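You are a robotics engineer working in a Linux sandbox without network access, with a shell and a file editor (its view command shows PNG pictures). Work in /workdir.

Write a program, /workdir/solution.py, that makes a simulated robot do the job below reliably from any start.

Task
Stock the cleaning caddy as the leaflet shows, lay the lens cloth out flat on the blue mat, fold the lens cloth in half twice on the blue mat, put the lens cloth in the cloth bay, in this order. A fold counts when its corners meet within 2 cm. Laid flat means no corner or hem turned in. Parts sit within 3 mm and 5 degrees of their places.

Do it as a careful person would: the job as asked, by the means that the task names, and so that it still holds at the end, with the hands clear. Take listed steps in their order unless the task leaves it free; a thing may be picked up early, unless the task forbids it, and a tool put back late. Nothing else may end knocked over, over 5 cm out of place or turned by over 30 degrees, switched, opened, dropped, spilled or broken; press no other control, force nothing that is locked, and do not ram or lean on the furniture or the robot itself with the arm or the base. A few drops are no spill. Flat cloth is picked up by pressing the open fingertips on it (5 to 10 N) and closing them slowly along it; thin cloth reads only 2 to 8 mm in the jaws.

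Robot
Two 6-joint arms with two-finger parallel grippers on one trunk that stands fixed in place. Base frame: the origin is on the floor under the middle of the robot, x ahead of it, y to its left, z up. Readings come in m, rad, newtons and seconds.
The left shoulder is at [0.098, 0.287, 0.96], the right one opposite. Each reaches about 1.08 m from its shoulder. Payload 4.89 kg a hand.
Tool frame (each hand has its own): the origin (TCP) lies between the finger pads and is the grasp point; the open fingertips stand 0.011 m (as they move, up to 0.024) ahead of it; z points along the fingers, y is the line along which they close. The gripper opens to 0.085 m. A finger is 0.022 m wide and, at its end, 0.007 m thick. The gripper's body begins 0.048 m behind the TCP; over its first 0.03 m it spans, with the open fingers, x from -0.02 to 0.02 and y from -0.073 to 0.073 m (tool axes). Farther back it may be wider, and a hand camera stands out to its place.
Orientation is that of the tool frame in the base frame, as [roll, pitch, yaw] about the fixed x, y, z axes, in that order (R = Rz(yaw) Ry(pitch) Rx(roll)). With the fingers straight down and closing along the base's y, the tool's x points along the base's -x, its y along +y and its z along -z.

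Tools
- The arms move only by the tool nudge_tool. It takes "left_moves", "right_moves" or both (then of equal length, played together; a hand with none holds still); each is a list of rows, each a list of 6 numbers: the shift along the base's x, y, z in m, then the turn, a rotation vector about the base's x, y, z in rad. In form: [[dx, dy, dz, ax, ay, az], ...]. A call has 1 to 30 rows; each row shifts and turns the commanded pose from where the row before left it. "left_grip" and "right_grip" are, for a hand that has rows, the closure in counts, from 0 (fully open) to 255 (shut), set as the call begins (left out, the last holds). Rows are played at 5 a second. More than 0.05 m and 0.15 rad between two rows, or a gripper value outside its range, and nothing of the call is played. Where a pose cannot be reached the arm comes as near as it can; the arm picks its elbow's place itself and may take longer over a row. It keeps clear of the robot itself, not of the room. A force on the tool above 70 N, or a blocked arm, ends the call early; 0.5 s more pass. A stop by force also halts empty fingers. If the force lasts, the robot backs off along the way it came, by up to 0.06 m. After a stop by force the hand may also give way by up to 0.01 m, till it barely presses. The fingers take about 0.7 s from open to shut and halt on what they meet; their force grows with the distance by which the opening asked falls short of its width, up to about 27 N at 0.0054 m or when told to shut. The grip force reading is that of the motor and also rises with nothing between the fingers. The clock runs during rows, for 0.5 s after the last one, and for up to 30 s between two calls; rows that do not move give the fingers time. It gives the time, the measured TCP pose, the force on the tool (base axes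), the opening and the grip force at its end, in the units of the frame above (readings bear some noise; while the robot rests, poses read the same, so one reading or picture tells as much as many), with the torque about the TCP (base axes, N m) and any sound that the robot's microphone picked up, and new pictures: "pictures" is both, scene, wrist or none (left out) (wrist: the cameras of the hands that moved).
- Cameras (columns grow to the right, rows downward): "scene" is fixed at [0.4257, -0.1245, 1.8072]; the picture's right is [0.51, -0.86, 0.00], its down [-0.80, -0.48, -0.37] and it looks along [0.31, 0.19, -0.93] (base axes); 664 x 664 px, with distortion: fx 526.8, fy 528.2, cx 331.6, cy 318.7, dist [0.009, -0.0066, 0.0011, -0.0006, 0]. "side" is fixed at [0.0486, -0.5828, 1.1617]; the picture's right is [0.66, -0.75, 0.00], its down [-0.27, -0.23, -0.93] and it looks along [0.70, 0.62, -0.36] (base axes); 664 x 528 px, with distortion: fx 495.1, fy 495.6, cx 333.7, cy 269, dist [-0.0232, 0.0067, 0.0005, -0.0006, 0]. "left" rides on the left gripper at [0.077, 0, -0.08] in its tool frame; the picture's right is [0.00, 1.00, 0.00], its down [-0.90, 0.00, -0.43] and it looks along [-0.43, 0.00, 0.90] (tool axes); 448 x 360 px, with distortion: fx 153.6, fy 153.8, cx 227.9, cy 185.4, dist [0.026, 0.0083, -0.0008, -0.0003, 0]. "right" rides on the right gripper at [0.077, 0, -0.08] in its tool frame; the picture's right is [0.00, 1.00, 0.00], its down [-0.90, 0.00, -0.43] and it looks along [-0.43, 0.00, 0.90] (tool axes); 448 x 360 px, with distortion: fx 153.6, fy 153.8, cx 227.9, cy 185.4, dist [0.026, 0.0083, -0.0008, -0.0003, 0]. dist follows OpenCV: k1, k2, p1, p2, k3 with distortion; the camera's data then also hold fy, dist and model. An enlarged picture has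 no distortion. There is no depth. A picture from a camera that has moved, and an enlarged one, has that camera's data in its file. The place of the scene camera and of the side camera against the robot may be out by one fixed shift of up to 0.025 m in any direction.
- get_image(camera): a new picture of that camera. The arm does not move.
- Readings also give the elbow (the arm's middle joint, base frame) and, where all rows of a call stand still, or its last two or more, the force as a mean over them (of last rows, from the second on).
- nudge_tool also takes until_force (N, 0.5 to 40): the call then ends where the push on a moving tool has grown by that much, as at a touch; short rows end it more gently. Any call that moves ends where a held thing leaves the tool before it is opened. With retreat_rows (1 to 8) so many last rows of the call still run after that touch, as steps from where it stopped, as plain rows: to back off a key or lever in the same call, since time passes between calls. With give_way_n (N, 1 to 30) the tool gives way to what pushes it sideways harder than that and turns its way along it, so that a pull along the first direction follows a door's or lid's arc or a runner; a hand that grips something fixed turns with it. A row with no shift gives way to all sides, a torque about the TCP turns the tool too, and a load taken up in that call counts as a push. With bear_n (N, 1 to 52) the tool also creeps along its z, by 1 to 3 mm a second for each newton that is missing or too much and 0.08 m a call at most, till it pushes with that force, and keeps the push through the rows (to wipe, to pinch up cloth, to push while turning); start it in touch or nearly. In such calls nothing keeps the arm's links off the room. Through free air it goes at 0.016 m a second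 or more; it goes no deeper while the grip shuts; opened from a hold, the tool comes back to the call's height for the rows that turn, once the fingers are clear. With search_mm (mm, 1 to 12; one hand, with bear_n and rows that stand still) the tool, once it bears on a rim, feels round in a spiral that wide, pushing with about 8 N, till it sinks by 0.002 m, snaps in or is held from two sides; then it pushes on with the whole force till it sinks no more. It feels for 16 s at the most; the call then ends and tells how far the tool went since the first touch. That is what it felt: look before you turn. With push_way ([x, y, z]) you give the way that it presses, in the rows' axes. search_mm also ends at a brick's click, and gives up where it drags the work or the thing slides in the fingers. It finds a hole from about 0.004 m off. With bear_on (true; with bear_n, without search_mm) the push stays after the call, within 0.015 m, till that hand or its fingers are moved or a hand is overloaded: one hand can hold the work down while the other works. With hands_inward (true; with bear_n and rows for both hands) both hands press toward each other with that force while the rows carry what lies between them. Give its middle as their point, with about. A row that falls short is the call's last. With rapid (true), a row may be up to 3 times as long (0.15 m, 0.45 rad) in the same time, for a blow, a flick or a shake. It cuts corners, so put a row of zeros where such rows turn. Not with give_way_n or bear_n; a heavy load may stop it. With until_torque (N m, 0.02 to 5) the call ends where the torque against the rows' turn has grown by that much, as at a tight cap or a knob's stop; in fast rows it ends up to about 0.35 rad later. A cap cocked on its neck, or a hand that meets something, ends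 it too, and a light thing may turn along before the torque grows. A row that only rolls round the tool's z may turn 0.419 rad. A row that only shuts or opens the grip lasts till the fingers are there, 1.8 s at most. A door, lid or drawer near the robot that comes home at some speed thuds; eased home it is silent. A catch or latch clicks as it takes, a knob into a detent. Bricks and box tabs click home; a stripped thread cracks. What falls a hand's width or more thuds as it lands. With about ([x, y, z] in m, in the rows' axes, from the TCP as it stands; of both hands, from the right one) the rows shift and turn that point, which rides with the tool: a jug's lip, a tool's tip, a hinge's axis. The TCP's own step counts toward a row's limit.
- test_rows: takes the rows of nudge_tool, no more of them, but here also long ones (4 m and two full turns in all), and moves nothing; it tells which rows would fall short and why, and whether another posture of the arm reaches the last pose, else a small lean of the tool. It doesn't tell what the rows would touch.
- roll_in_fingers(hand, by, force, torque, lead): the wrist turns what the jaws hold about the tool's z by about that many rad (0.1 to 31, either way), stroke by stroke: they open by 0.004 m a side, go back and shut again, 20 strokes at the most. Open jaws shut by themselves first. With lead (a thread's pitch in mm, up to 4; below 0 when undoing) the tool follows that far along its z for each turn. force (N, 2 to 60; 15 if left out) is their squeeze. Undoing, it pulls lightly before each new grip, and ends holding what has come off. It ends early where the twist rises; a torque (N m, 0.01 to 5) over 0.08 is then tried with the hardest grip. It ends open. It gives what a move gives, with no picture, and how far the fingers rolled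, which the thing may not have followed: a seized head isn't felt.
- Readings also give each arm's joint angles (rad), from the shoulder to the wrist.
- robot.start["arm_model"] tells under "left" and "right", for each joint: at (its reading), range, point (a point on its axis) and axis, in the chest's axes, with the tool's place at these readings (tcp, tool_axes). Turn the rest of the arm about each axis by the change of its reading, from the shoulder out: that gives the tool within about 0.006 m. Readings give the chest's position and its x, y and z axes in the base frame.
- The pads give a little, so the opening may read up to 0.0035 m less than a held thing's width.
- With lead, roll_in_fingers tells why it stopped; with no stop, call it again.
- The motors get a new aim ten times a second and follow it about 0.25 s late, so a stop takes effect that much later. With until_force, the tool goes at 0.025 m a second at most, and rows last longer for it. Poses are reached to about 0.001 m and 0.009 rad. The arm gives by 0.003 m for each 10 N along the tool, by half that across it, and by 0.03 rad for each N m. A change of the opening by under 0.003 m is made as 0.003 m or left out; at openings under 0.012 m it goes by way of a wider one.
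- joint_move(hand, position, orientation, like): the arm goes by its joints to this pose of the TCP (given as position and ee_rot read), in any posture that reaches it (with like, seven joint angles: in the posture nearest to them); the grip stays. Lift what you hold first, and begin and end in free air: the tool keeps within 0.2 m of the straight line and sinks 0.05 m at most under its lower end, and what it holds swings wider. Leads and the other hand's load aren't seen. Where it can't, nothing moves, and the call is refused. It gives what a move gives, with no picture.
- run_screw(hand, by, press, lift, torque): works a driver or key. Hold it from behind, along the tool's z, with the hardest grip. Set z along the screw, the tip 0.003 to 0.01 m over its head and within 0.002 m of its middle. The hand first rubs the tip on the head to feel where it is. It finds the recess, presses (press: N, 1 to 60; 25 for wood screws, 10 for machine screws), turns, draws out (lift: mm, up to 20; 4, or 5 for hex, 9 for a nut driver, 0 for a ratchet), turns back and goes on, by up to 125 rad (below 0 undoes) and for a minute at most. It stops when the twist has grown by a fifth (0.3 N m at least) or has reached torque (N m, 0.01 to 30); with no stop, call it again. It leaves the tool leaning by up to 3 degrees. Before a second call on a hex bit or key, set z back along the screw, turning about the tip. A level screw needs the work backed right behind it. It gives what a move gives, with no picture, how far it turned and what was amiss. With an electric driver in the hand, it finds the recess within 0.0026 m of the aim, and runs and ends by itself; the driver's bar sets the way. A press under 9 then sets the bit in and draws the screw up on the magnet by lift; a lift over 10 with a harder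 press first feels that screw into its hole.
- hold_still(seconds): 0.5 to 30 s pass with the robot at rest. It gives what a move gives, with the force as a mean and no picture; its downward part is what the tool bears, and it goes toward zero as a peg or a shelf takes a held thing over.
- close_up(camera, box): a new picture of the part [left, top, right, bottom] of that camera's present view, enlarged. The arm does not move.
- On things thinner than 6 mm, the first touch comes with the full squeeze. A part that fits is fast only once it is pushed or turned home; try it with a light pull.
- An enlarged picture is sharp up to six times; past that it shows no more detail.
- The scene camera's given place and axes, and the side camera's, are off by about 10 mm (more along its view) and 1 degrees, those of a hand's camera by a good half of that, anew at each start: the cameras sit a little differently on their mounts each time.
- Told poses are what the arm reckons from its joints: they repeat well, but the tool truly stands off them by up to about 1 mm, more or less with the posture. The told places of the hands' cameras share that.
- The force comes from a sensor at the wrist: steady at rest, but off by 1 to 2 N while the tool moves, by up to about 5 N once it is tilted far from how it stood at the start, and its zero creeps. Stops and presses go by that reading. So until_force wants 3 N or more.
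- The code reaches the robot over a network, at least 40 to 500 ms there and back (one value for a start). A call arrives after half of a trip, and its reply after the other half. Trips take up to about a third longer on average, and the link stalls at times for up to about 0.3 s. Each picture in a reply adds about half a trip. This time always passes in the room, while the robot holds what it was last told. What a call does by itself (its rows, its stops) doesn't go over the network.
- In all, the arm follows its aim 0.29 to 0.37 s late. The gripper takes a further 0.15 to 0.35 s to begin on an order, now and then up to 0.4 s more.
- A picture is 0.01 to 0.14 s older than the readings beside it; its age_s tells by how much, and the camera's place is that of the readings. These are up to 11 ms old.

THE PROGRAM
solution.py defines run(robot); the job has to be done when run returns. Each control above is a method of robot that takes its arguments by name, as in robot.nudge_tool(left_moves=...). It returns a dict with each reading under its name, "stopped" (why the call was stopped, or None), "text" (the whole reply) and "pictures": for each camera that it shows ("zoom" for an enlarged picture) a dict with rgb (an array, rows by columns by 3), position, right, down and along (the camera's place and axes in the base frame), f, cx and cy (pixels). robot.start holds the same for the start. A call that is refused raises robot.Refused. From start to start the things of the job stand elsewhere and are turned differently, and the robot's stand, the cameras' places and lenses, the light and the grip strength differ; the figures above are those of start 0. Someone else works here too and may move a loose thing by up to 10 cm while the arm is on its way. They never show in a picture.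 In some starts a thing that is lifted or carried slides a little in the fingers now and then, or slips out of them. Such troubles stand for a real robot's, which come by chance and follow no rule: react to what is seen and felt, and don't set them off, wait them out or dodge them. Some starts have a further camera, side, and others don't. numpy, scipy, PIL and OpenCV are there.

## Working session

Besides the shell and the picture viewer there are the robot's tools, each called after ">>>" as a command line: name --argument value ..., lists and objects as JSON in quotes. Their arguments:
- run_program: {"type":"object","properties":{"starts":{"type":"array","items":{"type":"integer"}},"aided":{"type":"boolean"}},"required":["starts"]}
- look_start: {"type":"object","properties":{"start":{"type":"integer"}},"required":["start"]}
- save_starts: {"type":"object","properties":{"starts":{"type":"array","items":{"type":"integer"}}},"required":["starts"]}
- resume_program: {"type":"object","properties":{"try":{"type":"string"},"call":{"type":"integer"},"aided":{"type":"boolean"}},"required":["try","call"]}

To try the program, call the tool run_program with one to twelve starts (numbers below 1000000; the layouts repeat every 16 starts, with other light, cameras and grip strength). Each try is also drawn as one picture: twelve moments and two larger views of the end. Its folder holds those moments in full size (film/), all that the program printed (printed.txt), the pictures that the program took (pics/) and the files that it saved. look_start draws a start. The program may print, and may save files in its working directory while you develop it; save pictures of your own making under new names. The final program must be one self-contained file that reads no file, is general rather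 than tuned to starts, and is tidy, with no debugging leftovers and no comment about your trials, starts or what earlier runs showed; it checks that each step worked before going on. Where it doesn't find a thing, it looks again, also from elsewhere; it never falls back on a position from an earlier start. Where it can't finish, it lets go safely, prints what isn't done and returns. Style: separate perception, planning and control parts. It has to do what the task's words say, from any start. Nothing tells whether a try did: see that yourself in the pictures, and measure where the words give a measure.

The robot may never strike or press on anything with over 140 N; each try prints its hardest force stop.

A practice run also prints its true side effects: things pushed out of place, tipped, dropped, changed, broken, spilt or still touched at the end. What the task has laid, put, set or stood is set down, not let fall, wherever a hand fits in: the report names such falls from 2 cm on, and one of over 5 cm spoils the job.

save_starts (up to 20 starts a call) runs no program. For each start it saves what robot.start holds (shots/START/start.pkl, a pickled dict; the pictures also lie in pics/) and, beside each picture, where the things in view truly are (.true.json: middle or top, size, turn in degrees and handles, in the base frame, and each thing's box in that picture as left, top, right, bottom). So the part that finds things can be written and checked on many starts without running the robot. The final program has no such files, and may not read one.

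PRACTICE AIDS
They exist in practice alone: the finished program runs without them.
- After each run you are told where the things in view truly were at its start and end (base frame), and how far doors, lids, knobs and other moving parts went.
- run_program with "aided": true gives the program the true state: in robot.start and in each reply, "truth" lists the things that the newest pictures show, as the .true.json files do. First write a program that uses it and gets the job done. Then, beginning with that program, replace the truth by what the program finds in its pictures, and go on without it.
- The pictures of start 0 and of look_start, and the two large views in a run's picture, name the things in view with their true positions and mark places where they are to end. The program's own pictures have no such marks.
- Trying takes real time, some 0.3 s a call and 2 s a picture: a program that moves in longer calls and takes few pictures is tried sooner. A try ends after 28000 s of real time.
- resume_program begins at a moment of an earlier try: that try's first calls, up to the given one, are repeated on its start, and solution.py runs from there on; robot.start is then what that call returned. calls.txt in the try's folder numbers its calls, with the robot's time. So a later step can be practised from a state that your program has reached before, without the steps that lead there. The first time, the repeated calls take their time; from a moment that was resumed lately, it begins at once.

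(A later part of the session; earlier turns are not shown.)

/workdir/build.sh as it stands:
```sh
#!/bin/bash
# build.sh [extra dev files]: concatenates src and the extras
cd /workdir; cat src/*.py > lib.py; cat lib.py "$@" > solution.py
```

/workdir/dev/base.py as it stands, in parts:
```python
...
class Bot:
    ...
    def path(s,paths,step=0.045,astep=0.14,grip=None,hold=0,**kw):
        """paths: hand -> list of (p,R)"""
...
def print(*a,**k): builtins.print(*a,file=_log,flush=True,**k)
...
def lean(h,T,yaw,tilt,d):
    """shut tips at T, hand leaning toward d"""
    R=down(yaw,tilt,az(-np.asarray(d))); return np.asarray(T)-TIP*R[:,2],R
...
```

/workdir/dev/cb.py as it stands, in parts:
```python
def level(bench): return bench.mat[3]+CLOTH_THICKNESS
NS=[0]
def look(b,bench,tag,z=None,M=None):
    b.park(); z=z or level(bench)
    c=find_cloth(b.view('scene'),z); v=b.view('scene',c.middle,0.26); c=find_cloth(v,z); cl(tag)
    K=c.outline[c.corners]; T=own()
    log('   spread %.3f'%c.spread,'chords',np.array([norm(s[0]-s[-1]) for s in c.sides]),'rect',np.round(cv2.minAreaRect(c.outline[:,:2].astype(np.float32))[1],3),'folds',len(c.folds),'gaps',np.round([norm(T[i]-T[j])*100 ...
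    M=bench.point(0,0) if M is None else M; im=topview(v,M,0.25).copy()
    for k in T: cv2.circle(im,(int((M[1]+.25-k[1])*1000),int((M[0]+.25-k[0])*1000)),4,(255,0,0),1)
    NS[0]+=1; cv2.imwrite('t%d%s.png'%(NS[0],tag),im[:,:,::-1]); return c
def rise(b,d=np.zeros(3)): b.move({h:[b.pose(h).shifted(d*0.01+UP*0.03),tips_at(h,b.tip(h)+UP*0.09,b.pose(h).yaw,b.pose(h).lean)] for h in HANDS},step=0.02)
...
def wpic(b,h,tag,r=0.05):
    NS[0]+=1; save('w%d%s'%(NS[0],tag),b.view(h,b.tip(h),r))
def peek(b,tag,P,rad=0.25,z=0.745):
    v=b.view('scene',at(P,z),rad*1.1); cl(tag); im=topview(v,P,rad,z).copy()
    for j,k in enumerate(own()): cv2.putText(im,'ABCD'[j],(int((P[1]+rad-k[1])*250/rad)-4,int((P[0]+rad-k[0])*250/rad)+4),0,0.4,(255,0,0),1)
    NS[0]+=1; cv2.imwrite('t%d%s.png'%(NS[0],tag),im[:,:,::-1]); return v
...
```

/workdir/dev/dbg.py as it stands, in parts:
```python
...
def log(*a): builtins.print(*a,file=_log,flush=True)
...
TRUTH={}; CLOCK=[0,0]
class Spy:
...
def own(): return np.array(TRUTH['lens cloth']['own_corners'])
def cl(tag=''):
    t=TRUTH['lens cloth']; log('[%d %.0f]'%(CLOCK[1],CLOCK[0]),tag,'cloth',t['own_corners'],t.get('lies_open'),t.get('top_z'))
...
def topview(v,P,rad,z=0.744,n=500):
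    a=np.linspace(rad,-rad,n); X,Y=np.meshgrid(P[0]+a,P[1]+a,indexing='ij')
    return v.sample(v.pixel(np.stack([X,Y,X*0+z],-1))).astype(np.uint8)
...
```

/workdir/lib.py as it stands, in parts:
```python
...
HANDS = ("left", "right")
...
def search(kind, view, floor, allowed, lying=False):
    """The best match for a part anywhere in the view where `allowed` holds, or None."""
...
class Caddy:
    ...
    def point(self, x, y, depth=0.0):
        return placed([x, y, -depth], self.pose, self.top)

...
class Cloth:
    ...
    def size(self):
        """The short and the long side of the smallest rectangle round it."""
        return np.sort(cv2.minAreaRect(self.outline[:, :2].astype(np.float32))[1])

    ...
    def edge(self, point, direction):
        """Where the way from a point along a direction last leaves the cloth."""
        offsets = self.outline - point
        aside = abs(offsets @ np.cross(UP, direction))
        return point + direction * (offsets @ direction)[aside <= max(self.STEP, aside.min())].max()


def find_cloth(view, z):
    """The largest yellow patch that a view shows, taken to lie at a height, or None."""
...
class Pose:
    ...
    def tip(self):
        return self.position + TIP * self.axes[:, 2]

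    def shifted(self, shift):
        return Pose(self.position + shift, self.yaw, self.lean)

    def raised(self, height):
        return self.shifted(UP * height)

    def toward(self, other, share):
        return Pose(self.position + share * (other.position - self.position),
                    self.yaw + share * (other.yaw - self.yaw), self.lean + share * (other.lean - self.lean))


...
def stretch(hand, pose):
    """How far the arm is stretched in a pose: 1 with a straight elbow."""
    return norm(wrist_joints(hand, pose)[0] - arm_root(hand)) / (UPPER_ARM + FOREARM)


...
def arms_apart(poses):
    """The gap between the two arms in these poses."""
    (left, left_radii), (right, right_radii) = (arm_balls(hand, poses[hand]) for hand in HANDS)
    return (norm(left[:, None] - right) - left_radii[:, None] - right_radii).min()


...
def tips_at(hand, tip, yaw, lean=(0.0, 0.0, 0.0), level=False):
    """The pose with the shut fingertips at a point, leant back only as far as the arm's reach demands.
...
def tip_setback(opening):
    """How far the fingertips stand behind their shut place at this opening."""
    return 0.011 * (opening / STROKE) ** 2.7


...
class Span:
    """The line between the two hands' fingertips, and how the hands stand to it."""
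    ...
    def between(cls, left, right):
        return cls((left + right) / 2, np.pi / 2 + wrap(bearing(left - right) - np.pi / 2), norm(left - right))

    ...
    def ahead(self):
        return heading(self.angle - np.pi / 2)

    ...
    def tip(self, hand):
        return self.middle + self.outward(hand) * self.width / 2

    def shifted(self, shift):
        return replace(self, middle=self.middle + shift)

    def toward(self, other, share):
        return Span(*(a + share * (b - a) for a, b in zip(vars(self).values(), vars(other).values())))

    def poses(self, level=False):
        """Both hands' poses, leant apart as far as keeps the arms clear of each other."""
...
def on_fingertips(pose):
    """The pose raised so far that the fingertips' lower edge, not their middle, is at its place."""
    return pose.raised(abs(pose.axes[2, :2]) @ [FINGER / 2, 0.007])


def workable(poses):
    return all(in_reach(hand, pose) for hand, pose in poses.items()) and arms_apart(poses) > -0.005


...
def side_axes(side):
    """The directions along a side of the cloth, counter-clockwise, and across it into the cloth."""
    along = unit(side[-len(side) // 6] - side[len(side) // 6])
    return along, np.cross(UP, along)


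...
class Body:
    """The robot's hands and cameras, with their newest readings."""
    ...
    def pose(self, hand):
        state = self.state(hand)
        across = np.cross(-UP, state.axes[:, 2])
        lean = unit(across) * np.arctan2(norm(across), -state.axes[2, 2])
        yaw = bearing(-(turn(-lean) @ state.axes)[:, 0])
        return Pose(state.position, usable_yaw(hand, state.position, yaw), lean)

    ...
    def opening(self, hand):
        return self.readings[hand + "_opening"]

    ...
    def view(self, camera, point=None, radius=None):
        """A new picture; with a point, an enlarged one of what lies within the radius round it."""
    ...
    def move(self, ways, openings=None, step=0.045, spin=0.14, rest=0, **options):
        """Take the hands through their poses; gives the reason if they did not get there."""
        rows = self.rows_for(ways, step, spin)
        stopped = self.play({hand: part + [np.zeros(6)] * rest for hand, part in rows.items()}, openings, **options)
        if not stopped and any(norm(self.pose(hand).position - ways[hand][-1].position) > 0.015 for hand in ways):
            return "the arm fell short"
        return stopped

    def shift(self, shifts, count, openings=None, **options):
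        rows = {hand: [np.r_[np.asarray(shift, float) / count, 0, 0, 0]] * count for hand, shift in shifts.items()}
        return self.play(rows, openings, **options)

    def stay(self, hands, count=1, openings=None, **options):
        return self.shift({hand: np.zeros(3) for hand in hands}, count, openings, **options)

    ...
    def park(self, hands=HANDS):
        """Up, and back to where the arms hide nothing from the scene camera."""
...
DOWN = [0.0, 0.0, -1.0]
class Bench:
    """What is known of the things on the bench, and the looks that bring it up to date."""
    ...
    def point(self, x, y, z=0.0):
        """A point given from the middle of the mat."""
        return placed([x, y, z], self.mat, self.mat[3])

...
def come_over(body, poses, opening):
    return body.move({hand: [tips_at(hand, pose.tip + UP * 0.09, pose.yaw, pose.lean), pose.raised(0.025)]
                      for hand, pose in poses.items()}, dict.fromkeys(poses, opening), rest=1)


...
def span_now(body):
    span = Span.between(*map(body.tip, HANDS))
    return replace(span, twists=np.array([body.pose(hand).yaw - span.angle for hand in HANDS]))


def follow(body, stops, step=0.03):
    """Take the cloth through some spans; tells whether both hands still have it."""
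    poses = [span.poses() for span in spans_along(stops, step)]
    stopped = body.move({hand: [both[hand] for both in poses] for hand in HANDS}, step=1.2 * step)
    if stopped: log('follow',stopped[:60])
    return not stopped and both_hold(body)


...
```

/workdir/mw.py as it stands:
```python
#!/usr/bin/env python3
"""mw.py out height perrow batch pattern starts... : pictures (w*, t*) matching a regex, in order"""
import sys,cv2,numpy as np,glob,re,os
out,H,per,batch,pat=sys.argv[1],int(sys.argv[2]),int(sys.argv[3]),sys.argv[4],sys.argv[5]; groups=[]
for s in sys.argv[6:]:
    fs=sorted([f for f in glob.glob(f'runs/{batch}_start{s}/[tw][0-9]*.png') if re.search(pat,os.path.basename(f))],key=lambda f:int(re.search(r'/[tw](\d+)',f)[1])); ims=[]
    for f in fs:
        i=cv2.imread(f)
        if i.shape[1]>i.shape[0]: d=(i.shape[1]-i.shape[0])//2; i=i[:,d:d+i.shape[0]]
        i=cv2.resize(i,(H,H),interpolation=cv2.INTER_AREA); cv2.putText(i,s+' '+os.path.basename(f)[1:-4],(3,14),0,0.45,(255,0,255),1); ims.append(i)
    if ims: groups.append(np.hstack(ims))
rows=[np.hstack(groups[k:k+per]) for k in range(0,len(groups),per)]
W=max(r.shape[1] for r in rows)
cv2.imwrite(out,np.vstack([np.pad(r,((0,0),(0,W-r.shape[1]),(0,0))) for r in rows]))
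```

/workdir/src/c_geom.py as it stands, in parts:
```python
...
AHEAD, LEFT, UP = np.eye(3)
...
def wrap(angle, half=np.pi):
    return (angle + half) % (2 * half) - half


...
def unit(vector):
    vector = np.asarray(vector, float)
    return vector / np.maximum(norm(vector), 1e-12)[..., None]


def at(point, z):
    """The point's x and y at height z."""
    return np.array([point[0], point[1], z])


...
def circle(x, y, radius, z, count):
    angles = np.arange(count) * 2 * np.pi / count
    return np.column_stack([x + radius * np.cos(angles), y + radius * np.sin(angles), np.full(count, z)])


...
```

```bash
cd /workdir && python3 mw.py v/a.png 330 1 027 'flat|r1|r2' 1 2 30 62 78 94; cat runs/031_start30/calls.txt | sed -n '98,108p' | cut -c1-200
```

```text
98 195.4 s nudge_tool
99 196.6 s nudge_tool
100 198.4 s nudge_tool
101 200.2 s nudge_tool
102 205.1 s nudge_tool
103 205.3 s get_image
104 205.6 s close_up
105 209.9 s nudge_tool
106 210.1 s get_image
107 211.4 s nudge_tool
108 213.2 s nudge_tool
```

View /workdir/v/a.png

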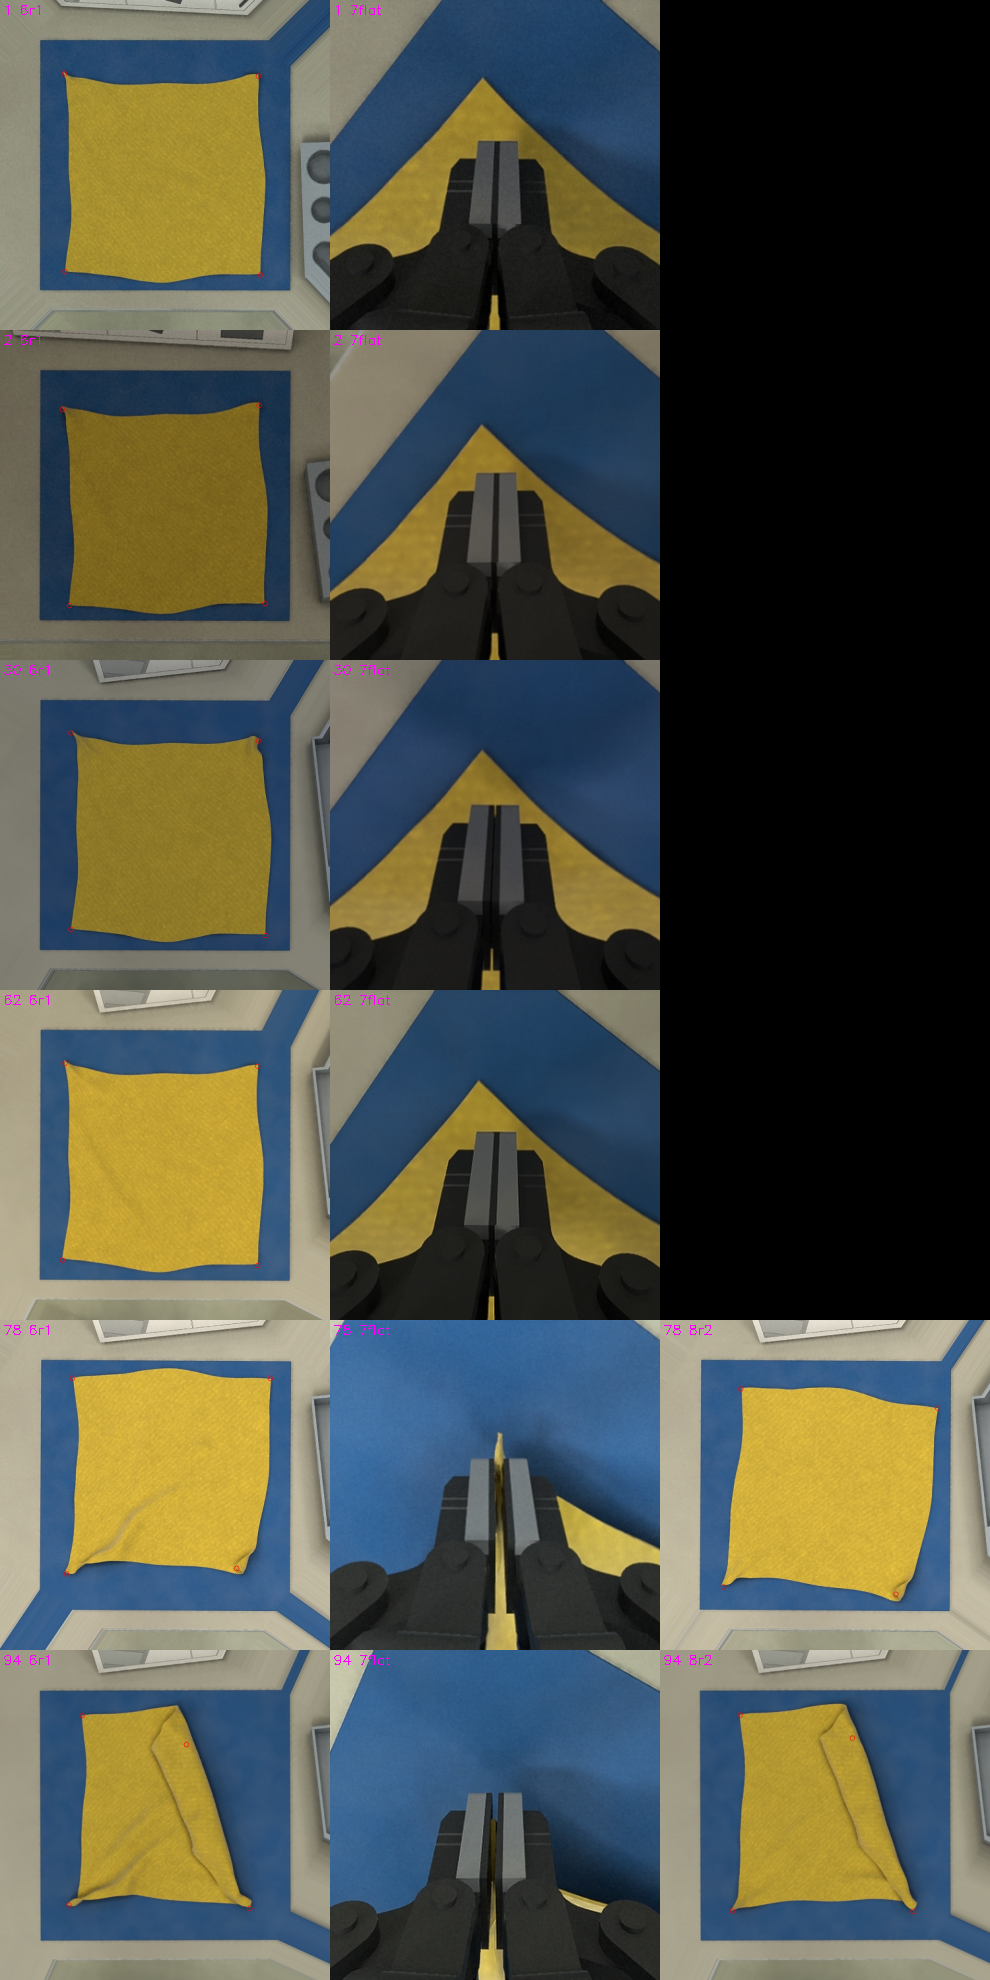

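```bash
cd /workdir && cat > dev/t22.py <<'E'
exec(open('lib.py').read()); np.set_printoptions(precision=2,suppress=True,linewidth=200)
for x0,y0 in ((0.818,0.025),(0.818,-0.125),(0.868,-0.075),(0.868,-0.125)):
  print('mat',x0,y0)
  for name,xm,wd in (('YX',-0.025,0.27),('XY',-0.095,0.12)):
    for dy,tilt,lev in ((-0.14,0,True),(-0.11,0.6,False),(0,0,False),(0.11,0,False),(0.11,-0.6,False),(0.14,0,True)):
        s=Span(np.array([x0+xm,y0+dy,0.745]),np.pi-0.02,wd,tilt=-tilt); P=s.poses(lev)
        print('  ',name,dy,tilt,workable(P),'%.3f'%arms_apart(P),[(h,np.round(P[h].lean[:2],2),round(P[h].yaw,2),round(stretch(h,P[h]),2)) for h in P])
E
python3 dev/t22.py; sed -n 1,75p src/t_stock.py; cat src/a_head.py src/b_things.py | head -90
```

```text
mat 0.818 0.025
   YX -0.14 0 True 0.037 [('left', array([-0.,  0.]), np.float64(-0.02), np.float64(0.85)), ('right', array([-0.  , -0.06]), np.float64(3.12), np.float64(0.97))]
   YX -0.11 0.6 True 0.053 [('left', array([ 0.6 , -0.01]), np.float64(-0.02), np.float64(0.96)), ('right', array([ 0.6 , -0.01]), np.float64(3.04), np.float64(0.95))]
   YX 0 0 True 0.014 [('left', array([-0.  , -0.04]), np.float64(-0.02), np.float64(0.73)), ('right', array([ 0.11, -0.26]), np.float64(3.12), np.float64(0.97))]
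   YX 0.11 0 True 0.012 [('left', array([-0.,  0.]), np.float64(-0.02), np.float64(0.67)), ('right', array([ 0.24, -0.51]), np.float64(3.12), np.float64(0.97))]
   YX 0.11 -0.6 True 0.012 [('left', array([-0.61, -0.51]), np.float64(-0.02), np.float64(0.49)), ('right', array([ 0.01, -0.76]), np.float64(3.12), np.float64(0.97))]
   YX 0.14 0 False -0.015 [('left', array([-0.01, -0.6 ]), np.float64(-0.02), np.float64(0.51)), ('right', array([-0.02, -0.84]), np.float64(3.12), np.float64(1.0))]
   XY -0.14 0 True 0.011 [('left', array([-0. , -0.2]), np.float64(-0.02), np.float64(0.8)), ('right', array([0. , 0.2]), np.float64(3.12), np.float64(0.89))]
   XY -0.11 0.6 True 0.008 [('left', array([ 0.6 , -0.21]), np.float64(-0.02), np.float64(0.91)), ('right', array([0.6 , 0.19]), np.float64(3.04), np.float64(0.83))]
   XY 0 0 True 0.013 [('left', array([-0. , -0.2]), np.float64(-0.02), np.float64(0.69)), ('right', array([0. , 0.2]), np.float64(3.12), np.float64(0.96))]
   XY 0.11 0 True 0.014 [('left', array([-0.01, -0.28]), np.float64(-0.02), np.float64(0.6)), ('right', array([0.13, 0.05]), np.float64(3.12), np.float64(0.97))]
   XY 0.11 -0.6 True 0.012 [('left', array([-0.6 , -0.23]), np.float64(-0.02), np.float64(0.55)), ('right', array([-0.29, -0.29]), np.float64(3.12), np.float64(0.97))]
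   XY 0.14 0 True 0.005 [('left', array([-0.01, -0.48]), np.float64(-0.02), np.float64(0.54)), ('right', array([-0.  , -0.14]), np.float64(3.12), np.float64(0.97))]
mat 0.818 -0.125
   YX -0.14 0 True 0.039 [('left', array([-0.  , -0.02]), np.float64(-0.02), np.float64(0.97)), ('right', array([0., 0.]), np.float64(3.0), np.float64(0.95))]
   YX -0.11 0.6 True 0.068 [('left', array([ 0.35, -0.32]), np.float64(-0.02), np.float64(0.97)), ('right', array([ 0.6 , -0.01]), np.float64(2.86), np.float64(0.92))]
   YX 0 0 True 0.037 [('left', array([-0.,  0.]), np.float64(-0.02), np.float64(0.85)), ('right', array([ 0.01, -0.06]), np.float64(3.12), np.float64(0.97))]
   YX 0.11 0 True 0.007 [('left', array([-0.,  0.]), np.float64(-0.02), np.float64(0.77)), ('right', array([ 0.06, -0.21]), np.float64(3.12), np.float64(0.97))]
   YX 0.11 -0.6 True 0.012 [('left', array([-0.6 , -0.19]), np.float64(-0.02), np.float64(0.63)), ('right', array([-0.39, -0.48]), np.float64(3.12), np.float64(0.97))]
   YX 0.14 0 True 0.009 [('left', array([-0.  , -0.08]), np.float64(-0.02), np.float64(0.72)), ('right', array([-0.01, -0.3 ]), np.float64(3.12), np.float64(0.97))]
   XY -0.14 0 True 0.014 [('left', array([-0. , -0.2]), np.float64(-0.02), np.float64(0.94)), ('right', array([0. , 0.2]), np.float64(3.0), np.float64(0.84))]
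   XY -0.11 0.6 True 0.007 [('left', array([ 0.36, -0.35]), np.float64(-0.02), np.float64(0.97)), ('right', array([0.6 , 0.03]), np.float64(2.84), np.float64(0.76))]
   XY 0 0 True 0.011 [('left', array([-0. , -0.2]), np.float64(-0.02), np.float64(0.81)), ('right', array([0. , 0.2]), np.float64(3.12), np.float64(0.88))]
   XY 0.11 0 True 0.012 [('left', array([-0. , -0.2]), np.float64(-0.02), np.float64(0.72)), ('right', array([0. , 0.2]), np.float64(3.12), np.float64(0.94))]
   XY 0.11 -0.6 True 0.018 [('left', array([-0.61, -0.31]), np.float64(-0.02), np.float64(0.61)), ('right', array([-0.48,  0.03]), np.float64(3.12), np.float64(0.97))]
   XY 0.14 0 True 0.013 [('left', array([-0. , -0.2]), np.float64(-0.02), np.float64(0.7)), ('right', array([0. , 0.2]), np.float64(3.12), np.float64(0.96))]
mat 0.868 -0.075
   YX -0.14 0 True 0.024 [('left', array([-0.  , -0.02]), np.float64(-0.02), np.float64(0.97)), ('right', array([-0.  , -0.14]), np.float64(3.06), np.float64(0.97))]
   YX -0.11 0.6 True 0.063 [('left', array([ 0.4 , -0.31]), np.float64(-0.02), np.float64(0.97)), ('right', array([ 0.61, -0.07]), np.float64(2.92), np.float64(0.97))]
   YX 0 0 True 0.013 [('left', array([-0.  , -0.08]), np.float64(-0.02), np.float64(0.84)), ('right', array([ 0.08, -0.29]), np.float64(3.12), np.float64(0.97))]
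   YX 0.11 0 True 0.007 [('left', array([-0.  , -0.08]), np.float64(-0.02), np.float64(0.76)), ('right', array([ 0.19, -0.49]), np.float64(3.12), np.float64(0.97))]
   YX 0.11 -0.6 False 0.007 [('left', array([-0.61, -0.59]), np.float64(-0.02), np.float64(0.6)), ('right', array([-0.13, -0.75]), np.float64(3.12), np.float64(0.98))]
   YX 0.14 0 False -0.020 [('left', array([-0.01, -0.6 ]), np.float64(-0.02), np.float64(0.63)), ('right', array([-0.02, -0.84]), np.float64(3.12), np.float64(0.97))]
   XY -0.14 0 True 0.013 [('left', array([-0. , -0.2]), np.float64(-0.02), np.float64(0.93)), ('right', array([0. , 0.2]), np.float64(3.06), np.float64(0.91))]
   XY -0.11 0.6 True 0.015 [('left', array([ 0.42, -0.36]), np.float64(-0.02), np.float64(0.97)), ('right', array([0.6 , 0.07]), np.float64(2.91), np.float64(0.84))]
   XY 0 0 True 0.011 [('left', array([-0. , -0.2]), np.float64(-0.02), np.float64(0.82)), ('right', array([0. , 0.2]), np.float64(3.12), np.float64(0.96))]
   XY 0.11 0 True 0.006 [('left', array([-0.01, -0.28]), np.float64(-0.02), np.float64(0.72)), ('right', array([0.09, 0.08]), np.float64(3.12), np.float64(0.97))]
   XY 0.11 -0.6 True 0.012 [('left', array([-0.61, -0.39]), np.float64(-0.02), np.float64(0.62)), ('right', array([-0.35, -0.2 ]), np.float64(3.12), np.float64(0.97))]
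   XY 0.14 0 True 0.012 [('left', array([-0.01, -0.44]), np.float64(-0.02), np.float64(0.66)), ('right', array([-0.  , -0.04]), np.float64(3.12), np.float64(0.97))]
mat 0.868 -0.125
   YX -0.14 0 True 0.037 [('left', array([-0. , -0.2]), np.float64(-0.02), np.float64(0.97)), ('right', array([-0. , -0.1]), np.float64(3.0), np.float64(0.97))]
   YX -0.11 0.6 True 0.070 [('left', array([ 0.29, -0.43]), np.float64(-0.02), np.float64(0.97)), ('right', array([ 0.6 , -0.05]), np.float64(2.86), np.float64(0.97))]
   YX 0 0 True 0.009 [('left', array([-0.  , -0.04]), np.float64(-0.02), np.float64(0.89)), ('right', array([ 0.05, -0.24]), np.float64(3.12), np.float64(0.97))]
   YX 0.11 0 True 0.012 [('left', array([-0.  , -0.08]), np.float64(-0.02), np.float64(0.8)), ('right', array([ 0.13, -0.38]), np.float64(3.12), np.float64(0.97))]
   YX 0.11 -0.6 True 0.008 [('left', array([-0.61, -0.47]), np.float64(-0.02), np.float64(0.64)), ('right', array([-0.26, -0.66]), np.float64(3.12), np.float64(0.97))]
   YX 0.14 0 True 0.009 [('left', array([-0.01, -0.36]), np.float64(-0.02), np.float64(0.71)), ('right', array([-0.01, -0.56]), np.float64(3.12), np.float64(0.97))]
   XY -0.14 0 True 0.013 [('left', array([-0.  , -0.24]), np.float64(-0.02), np.float64(0.97)), ('right', array([0.  , 0.16]), np.float64(3.0), np.float64(0.88))]
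   XY -0.11 0.6 True 0.026 [('left', array([ 0.28, -0.44]), np.float64(-0.02), np.float64(0.97)), ('right', array([ 0.6 , -0.01]), np.float64(2.85), np.float64(0.81))]
   XY 0 0 True 0.011 [('left', array([-0. , -0.2]), np.float64(-0.02), np.float64(0.86)), ('right', array([0. , 0.2]), np.float64(3.12), np.float64(0.94))]
   XY 0.11 0 True 0.008 [('left', array([-0.  , -0.24]), np.float64(-0.02), np.float64(0.76)), ('right', array([0.04, 0.15]), np.float64(3.12), np.float64(0.97))]
   XY 0.11 -0.6 True 0.008 [('left', array([-0.61, -0.39]), np.float64(-0.02), np.float64(0.65)), ('right', array([-0.41, -0.12]), np.float64(3.12), np.float64(0.97))]
   XY 0.14 0 True 0.006 [('left', array([-0.01, -0.32]), np.float64(-0.02), np.float64(0.72)), ('right', array([0.  , 0.06]), np.float64(3.12), np.float64(0.97))]

# ---------------------------------------------------------------- the job: getting to know the bench

DOWN = [0.0, 0.0, -1.0]


class Bench:
    """What is known of the things on the bench, and the looks that bring it up to date."""

    def __init__(self, body):
        self.body = body
        self.mat = None
        self.caddy = None
        self.loose = {}
        self.stocked = []
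        self.fallen = set()
        self.heap = np.zeros((0, 3))

    @property
    def height(self):
        return self.mat[3] - MAT_THICKNESS

    def point(self, x, y, z=0.0):
        """A point given from the middle of the mat."""
        return placed([x, y, z], self.mat, self.mat[3])

    def on_bench(self, point):
        x, y, _ = local(point, self.mat)
        return -0.25 < x < 0.3 and abs(y) < 0.8

    def obstacles(self, without=None):
        parts = [*self.loose.values(), *map(self.caddy.seated, self.stocked)]
        return [part for part in parts if part.kind is not without]

    def floor(self, point):
        """The height of the bench or the mat at a point."""
        return self.mat[3] if abs(local(point, self.mat)[:2]).max() < MAT / 2 else self.height

    def relief(self, without=None):
        shapes = [points for part in self.obstacles(without) for _, points in part.pieces()]
        shapes += [placed(rectangle(0, 0, (MAT, MAT), 0), self.mat, self.mat[3]), placed(LEAFLET, self.mat, self.height),
                   placed(rectangle(0, 0, CADDY, 0), self.caddy.pose, self.caddy.top), self.heap]
        return Relief(self.mat, filter(len, shapes))

    def free_spots(self, near, relief):
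        """Level places with room round them, the nearest to a point first."""
        spots = [self.point(x, y) for x in np.arange(-0.1, 0.11, 0.025) for y in np.arange(-0.1, 0.56, 0.025)
                 if abs(y - MAT / 2) > 0.03]
        spots = [at(spot, self.floor(spot)) for spot in spots
                 if relief.lack(np.vstack([circle(*spot[:2], radius, spot[2] + 0.003, 24) for radius in (0.02, 0.045, 0.07)])) < 0]
        return sorted(spots, key=lambda spot: norm(spot - near))

    def measure(self):
        """Find the mat, and from it and the fingers how the cameras truly sit."""
        body = self.body
        for _ in range(3):
            body.park()
            self.mat = find_mat(body.view("scene"))
            if self.mat is None:
                continue
            views = [body.view("scene", self.point(0, 0), 0.3)]
            for x, y, z, yaw in ((-0.12, 0.22, 0.26, -1.4), (-0.1, 0.17, 0.22, 0.0), (-0.1, 0.14, 0.22, 1.4)):
                body.move({hand: [Pose(self.point(x, SIDE[hand] * y, z), SIDE[hand] * yaw)] for hand in HANDS},
                          {hand: STROKE for hand in HANDS}, rest=1)
                views += [body.view(hand) for hand in HANDS]
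            if calibrate(views, self.mat, body.mounts) > 0.12:
                return
        raise Trouble("the blue mat was not found")

    def look_for_caddy(self):
        body = self.body
        body.park()
        for attempt in range(3):
            rough = search_caddy(body.view("scene"), self.point(0, -0.25), (0.22, 0.45), self.mat[3] + CADDY_HEIGHT - 0.001, self.stocked)
            caddy = fit_caddy(rough, body.view("scene", rough.point(0, 0), 0.22), 0.004, self.stocked)
"""Stock the cleaning caddy, lay the lens cloth flat, fold it twice and put it in the cloth bay.

The file has five parts: the things of the job, geometry, perception, planning, and control with the job's steps.
"""
from dataclasses import dataclass, field, replace
from functools import cache, cached_property, partial
from itertools import product

import cv2
import numpy as np
from scipy.ndimage import maximum_filter1d, uniform_filter1d
from scipy.optimize import least_squares
from scipy.sparse import csgraph, csr_matrix
from scipy.spatial.transform import Rotation

# ---------------------------------------------------------------- the robot and the things of the job

HANDS = ("left", "right")
SIDE = {"left": 1, "right": -1}
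UPPER_ARM, FOREARM = 0.425, 0.392
STROKE = 0.085          # the widest opening of the jaws
FINGER = 0.022          # a finger's width
TIP = 0.023             # the shut fingertips, ahead of the TCP
PAD_END = 0.0095        # the end of an open pad's face, ahead of the TCP
MOUNT_ERROR = {"scene": [0.015, 0.015, 0.02] + [0.015] * 3,
               "left": [0.005] * 3 + [0.008] * 3,
               "right": [0.005] * 3 + [0.008] * 3}

BENCH_HEIGHT = 0.74     # a first guess; the height that counts is measured
MAT = 0.38
MAT_THICKNESS = 0.002
LEAFLET = [(x, y, 0.3) for x in (0.235, 0.4) for y in (-0.3, 0.3)]    # its room behind the mat
CLOTH = 0.30
CLOTH_THICKNESS = 0.0025

CADDY = (0.20, 0.33)    # its own y runs from the cloth bay to the wells
CADDY_HEIGHT = 0.030
BAY = (0.192, 0.1895)
BAY_MIDDLE = -0.0663
BAY_FLOOR = 0.004
WELL_DEPTH = 0.025


@dataclass(frozen=True)
class Kind:
    """A part for the caddy. Its shape is a stack of convex pieces, each a colour and rings of (height, radius)."""
    name: str
    well: tuple             # its place in the caddy's frame, as the leaflet shows it
    pieces: tuple
    grip_height: float      # of the fingertips over its foot
    grip_width: float
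    length: float = 0.0     # of a box, along its own y; the radii are then half its thickness

    @property
    def height(self):
        return self.pieces[-1][1][-1][0]

    @property
    def radius(self):
        return max(radius for _, rings in self.pieces for _, radius in rings)


def bottle(colour):
    return ((colour, ((0, 0.018), (0.029, 0.018))), ("white", ((0.029, 0.018), (0.060, 0.018))),
            (colour, ((0.060, 0.018), (0.064, 0.018), (0.075, 0.010))), ("white", ((0.075, 0.010), (0.091, 0.0097))))


KINDS = (   # in the leaflet's order
    Kind("air blower", (0.064, 0.131), (
        ("red", ((0.006, 0.018), (0.015, 0.022), (0.028, 0.024), (0.048, 0.024), (0.060, 0.0225), (0.074, 0.0155),
                 (0.0835, 0.006))), ("black", ((0.0835, 0.004), (0.122, 0.0015)))), 0.086, 0.007),
    Kind("rinse bottle", (0.0, 0.133), bottle("white"), 0.036, 0.036),
    Kind("lens cleaner bottle", (-0.066, 0.133), bottle("blue"), 0.036, 0.036),
    Kind("loupe", (0.028, 0.071), (
        ("black", ((0, 0.021), (0.030, 0.021), (0.038, 0.016))), ("black", ((0.038, 0.016), (0.0545, 0.0158))),
        ("glass", ((0.0545, 0.0115), (0.055, 0.0115)))), 0.036, 0.032),
    Kind("lens brush", (-0.024, 0.071), (
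        ("orange", ((0, 0.012), (0.051, 0.012), (0.060, 0.009))), ("metal", ((0.060, 0.009), (0.070, 0.009))),
        ("grey", ((0.070, 0.009), (0.088, 0.012), (0.094, 0.0105)))), 0.034, 0.024),
    Kind("swab tube", (-0.072, 0.071), (
        ("green", ((0, 0.015), (0.030, 0.015))), ("white", ((0.030, 0.015), (0.062, 0.015))),
        ("green", ((0.062, 0.015), (0.070, 0.015))), ("white", ((0.070, 0.0155), (0.084, 0.0153)))), 0.046, 0.031),
    Kind("lens tissue pack", (0.0783, 0.0645), (("purple", ((0, 0.011), (0.072, 0.011))),), 0.040, 0.022, 0.056),
)
```

```bash
cd /workdir && cat > dev/cf.py <<'E'
def resumed(robot):
    robot=Spy(robot); b=Body(robot); bench=Bench(b); b.view('scene'); M=TRUTH['blue mat']['top']; bench.mat=np.array([M[0],M[1],0,M[2]])
    q=open('/workdir/queue.txt').read().split('\n'); open('/workdir/queue.txt','w').write('\n'.join(q[1:])); return b,bench,eval('dict(%s)'%q[0])
def flat3(p): return p*[1,1,0]
def take_hem(b,bench,K,way,o,tag):
    """K: left and right corner"""
    e=unit(flat3(K[0]-K[1])); n=np.cross(e,UP); n*=np.sign(n@way); w=o['w']
    s=Span.between(*(at(k+sg*e*a+n*(o['inner']-w/2),level(bench)) for k,sg,a in zip(K,(-1,1),o['aside'])))
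    if abs(way[1])>0.5: s=replace(s,angle=s.angle%(2*np.pi))
    P={h:on_fingertips(p) for h,p in s.poses(True).items()}; log('span',s.middle,s.angle,s.width,workable(P),[p.lean[:2] for p in P.values()])
    log(come_over(b,P,w)); b.move({h:[p.raised(0.003-tip_setback(w))] for h,p in P.items()},step=0.02)
    b.stay(HANDS,4,bear_n=o['F'],push_way=DOWN)
    if o['comp']: b.shift(dict.fromkeys(HANDS,n*o['comp']),2,dict.fromkeys(HANDS,0.0),bear_n=o['F'],push_way=DOWN); b.stay(HANDS,1)
    else: b.stay(HANDS,2,dict.fromkeys(HANDS,0.0),bear_n=o['F'],push_way=DOWN)
    log('pinch',[b.opening(h) for h in HANDS]); b.view('left'); cl('pinched')
    s2=span_now(b); s2=replace(s2,angle=s.angle+wrap(s2.angle-s.angle),twists=s.twists)
    log(follow(b,[s2,s2.shifted(UP*0.03)],0.02),[b.opening(h) for h in HANDS])
    if o.get('pics'):
        for h in HANDS: wpic(b,h,tag+'up')
    return s2.shifted(UP*0.03)
def carry_over(b,bench,s,Q,way,o,tag):
    e=unit(flat3(Q[0]-Q[1])); n=np.cross(e,UP); n*=np.sign(n@way)
    end=Span.between(*(at(q+sg*e*a-n*r,level(bench)) for q,sg,a,r in zip(Q,(-1,1),o['aside'],o['reach'])))
    end=replace(end,angle=s.angle+wrap(end.angle-s.angle),twists=s.twists,tilt=o['tilt']*np.sign(s.ahead@way)); log('widths %.3f %.3f'%(s.width,end.width))
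    stops=[s]+[replace(x:=s.toward(end,k),middle=at(x.middle,level(bench)+z)) for k,z in ((0.3,o['top']*0.85),(0.5,o['top']),(0.7,o['top']*0.85),(0.93,o['h']+0.02))]
    log(follow(b,stops,0.025)); log(b.move({h:[on_fingertips(p).raised(o['h'])] for h,p in end.poses().items()},step=0.01,rest=1),[b.opening(h) for h in HANDS])
    b.view('left'); cl('held'); log('   tips',[b.tip(h) for h in HANDS],[b.pose(h).lean[:2] for h in HANDS])
    if o.get('pics'): wpic(b,'left',tag+'down')
    b.stay(HANDS,3,dict.fromkeys(HANDS,o['rel']))
    if o.get('pics'): wpic(b,'left',tag+'open')
    P={h:b.pose(h) for h in HANDS}; b.move({h:[p.shifted(way*o['away']+UP*0.03),tips_at(h,p.tip+UP*0.09,p.yaw,p.lean*0.5)] for h,p in P.items()},step=0.02)
def snap(b,bench,tag):
    b.park(); c=find_cloth(b.view('scene'),level(bench)); v=b.view('scene',c.middle,0.27); c=find_cloth(v,level(bench)); T=own(); NS[0]+=1; cl(tag)
    M=c.middle; r=0.2 if c.size[1]>0.2 else 0.12; im=topview(v,M,r).copy()
    for j,k in enumerate(T): cv2.circle(im,(int((M[1]+r-k[1])*250/r),int((M[0]+r-k[0])*250/r)),4,((255,0,0),(0,160,0),(0,0,0),(255,0,255))[j],1)
    cv2.imwrite('t%d%s.png'%(NS[0],tag),im[:,:,::-1]); return c
def F1(b,bench,o):
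    T=own(); s=take_hem(b,bench,T[[3,2]],AHEAD,o,'f1'); s2=s.shifted(-AHEAD*o['drag']); log(follow(b,[s,s2],0.02)); peek(b,'drag',bench.point(-0.08,0))
    carry_over(b,bench,s2,own()[[0,1]],AHEAD,o,'f1'); return snap(b,bench,'f1')
def crease_end(c,sg):
    side=c.side(-AHEAD); along,inward=side_axes(side); k=max((side[0],side[-1]),key=lambda p:sg*p[1]); e=along*np.sign(along[1])*sg
    return c.edge(c.edge(k+inward*0.02-e*0.03,e)-e*0.012,-inward)+e*0.012
def F2(b,bench,c,o):
    T=own(); K=(T[1]+T[2])/2; K[1]=min(T[1][1],T[2][1]); s=take_hem(b,bench,[crease_end(c,-1),K],LEFT,o,'f2'); b.view('scene'); cl('before'); T2=own()
    carry_over(b,bench,s,[crease_end(c,1)+flat3(T2[0]-T[0]),(T2[0]+T2[3])/2],LEFT,o,'f2'); return snap(b,bench,'f2')
O1=dict(w=0.045,inner=0.034,aside=(0.012,0.012),F=7,comp=0.0,drag=0.11,reach=(0.03,0.03),tilt=0.0,top=0.10,h=0.01,rel=0.06,away=0.015)
O2=dict(O1,aside=(0.014,0.014),h=0.014,top=0.11)
E
cat > dev/e27.py <<'E'
def run(robot):
    b,bench,v=resumed(robot); log(v); cl('r1')
    c=F1(b,bench,dict(O1,pics=1,**v.get('a',{})))
    F2(b,bench,c,dict(O2,pics=1,**v.get('b',{})))
E
echo "" > queue.txt; ./build.sh dev/dbg.py dev/cb.py dev/cf.py dev/e27.py
```

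```text
(no output)
```

>>> resume_program --try "031_start30" --call 104 --aided true

```text
start 30: the program ran to its end; ended at 270 s after 43 calls; force stops 0; side effects: cc cleaner on the floor; cc rinse on the floor; cc blower on the floor; cc swabs on the floor; cc loupe on the floor; cc tissue on the floor; picture: runs/032_start30/film.png
truly, at the start (base frame, m): cleaning caddy middle [0.79, -0.413, 0.755], turned 96.0 degrees; lens cleaner bottle middle [0.713, 0.153, 0.786], turned -45.0 degrees; rinse bottle middle [0.643, 0.147, 0.786], turned -80.0 degrees; air blower middle [0.799, 0.206, 0.801], turned -88.0 degrees; swab tube middle [0.646, 0.393, 0.782], turned -19.0 degrees; lens brush middle [0.775, 0.454, 0.787], turned 88.0 degrees; loupe middle [0.757, 0.372, 0.767], turned 134.0 degrees; lens tissue pack middle [0.684, 0.22, 0.776], turned -158.0 degrees; lens cloth middle [0.906, 0.26, 0.747], its own corners [[0.894, 0.352, 0.756], [0.889, 0.134, 0.741], [0.914, 0.298, 0.744], [0.916, 0.205, 0.757]], 35% lying open; blue mat top [0.818, -0.075, 0.742], turned -90.0 degrees; cloth bay top [0.855, -0.406, 0.744], turned 96.0 degrees
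truly, at the end (base frame, m): cleaning caddy middle [0.778, -0.474, 0.755], turned -90.0 degrees; lens cleaner bottle middle [0.481, 0.203, 0.046], turned -35.0 degrees; rinse bottle middle [0.418, 0.16, 0.018], turned -52.0 degrees; air blower middle [0.525, 0.764, 0.024], turned 101.0 degrees; swab tube middle [0.484, 0.847, 0.015], turned 0.0 degrees; lens brush middle [0.775, 0.454, 0.787], turned 88.0 degrees; loupe middle [0.721, 0.44, 0.027], turned 75.0 degrees; lens tissue pack middle [0.478, 0.279, 0.036], turned -140.0 degrees; lens cloth middle [0.746, 0.004, 0.75], its own corners [[0.82, 0.072, 0.743], [0.794, 0.015, 0.747], [0.8, 0.017, 0.748], [0.829, 0.051, 0.757]], 25% lying open; blue mat top [0.818, -0.075, 0.742], turned -90.0 degrees; cloth bay top [0.712, -0.474, 0.744], turned -90.0 degrees
```

```bash
cd /workdir; d=$(ls -d runs/032* | tail -1); echo $d; cut -c1-220 $d/log.txt; python3 mw.py v/a.png 330 1 032 '.' 30
```

```text
runs/032_start30
{}
[4 206] r1 cloth [[0.955, 0.075, 0.743], [0.949, -0.216, 0.743], [0.648, -0.212, 0.743], [0.654, 0.082, 0.743]] 1.0 0.751
span [ 0.6625 -0.0652  0.7445] 1.5503909961083586 0.2700612181162283 True [array([0., 0.]), array([0., 0.])]
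None
pinch [0.0025, 0.0025]
[9 216] pinched cloth [[0.942, 0.079, 0.743], [0.934, -0.219, 0.743], [0.661, -0.212, 0.743], [0.667, 0.08, 0.745]] 0.97 0.757
True [0.0025, 0.0025]
True
[14 220] drag cloth [[0.829, 0.08, 0.743], [0.821, -0.218, 0.743], [0.551, -0.213, 0.774], [0.557, 0.08, 0.775]] 0.96 0.788
widths 0.269 0.274
True
None [0.0025, 0.0025]
[17 225] held cloth [[0.829, 0.08, 0.743], [0.821, -0.218, 0.743], [0.791, -0.217, 0.753], [0.798, 0.079, 0.755]] 0.49 0.767
   tips [array([0.798 , 0.0689, 0.7545]), array([ 0.7913, -0.2047,  0.7542])] [array([-0.002 ,  0.0006]), array([0.    , 0.0006])]
[24 234] f1 cloth [[0.829, 0.08, 0.743], [0.821, -0.218, 0.743], [0.825, -0.217, 0.748], [0.817, 0.078, 0.764]] 0.53 0.764
span [ 0.7586 -0.2021  0.7445] 3.073495309206031 0.10258472510790981 True [array([-0.0163, -0.2394]), array([0.0163, 0.2394])]
None
pinch [0.006, 0.0025]
[29 249] pinched cloth [[0.824, 0.077, 0.743], [0.822, -0.206, 0.742], [0.826, -0.205, 0.746], [0.833, 0.057, 0.757]] 0.51 0.764
True [0.004, 0.0025]
[33 251] before cloth [[0.819, 0.07, 0.743], [0.811, -0.223, 0.743], [0.825, -0.206, 0.773], [0.828, 0.05, 0.758]] 0.51 0.788
widths 0.102 0.111
True
None [0.0045, 0.0025]
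[36 257] held cloth [[0.819, 0.071, 0.743], [0.783, 0.013, 0.75], [0.819, 0.031, 0.76], [0.827, 0.047, 0.76]] 0.25 0.777
   tips [array([0.6967, 0.0489, 0.7617]), array([0.8038, 0.0331, 0.7599])] [array([-0.0329, -0.2408]), array([0.0671, 0.17  ])]
[43 270] f2 cloth [[0.82, 0.072, 0.743], [0.794, 0.015, 0.747], [0.8, 0.017, 0.748], [0.829, 0.051, 0.757]] 0.25 0.781
```

```bash
cd /workdir && cat > mg.py <<'E'
#!/usr/bin/env python3
"""mg.py out size perrow pattern dirs... : grid"""
import sys,cv2,numpy as np,glob,re,os
out,H,per,pat=sys.argv[1],int(sys.argv[2]),int(sys.argv[3]),sys.argv[4]; ims=[]
for d in sys.argv[5:]:
  for d in sorted(glob.glob('runs/'+d+'*')):
    for f in sorted([f for f in glob.glob(d+'/[tw][0-9]*.png') if re.search(pat,os.path.basename(f))],key=lambda f:int(re.search(r'/[tw](\d+)',f)[1])):
        i=cv2.imread(f)
        if i.shape[1]>i.shape[0]: k=(i.shape[1]-i.shape[0])//2; i=i[:,k:k+i.shape[0]]
        i=cv2.resize(i,(H,H),interpolation=cv2.INTER_AREA); cv2.putText(i,d[5:].replace('_start','/')+' '+os.path.basename(f)[1:-4],(3,14),0,0.45,(255,0,255),1); ims.append(i)
ims+=[ims[0]*0]*(-len(ims)%per)
cv2.imwrite(out,np.vstack([np.hstack(ims[k:k+per]) for k in range(0,len(ims),per)]))
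E
python3 mg.py v/a.png 330 4 . 032
```

```text
(no output)
```

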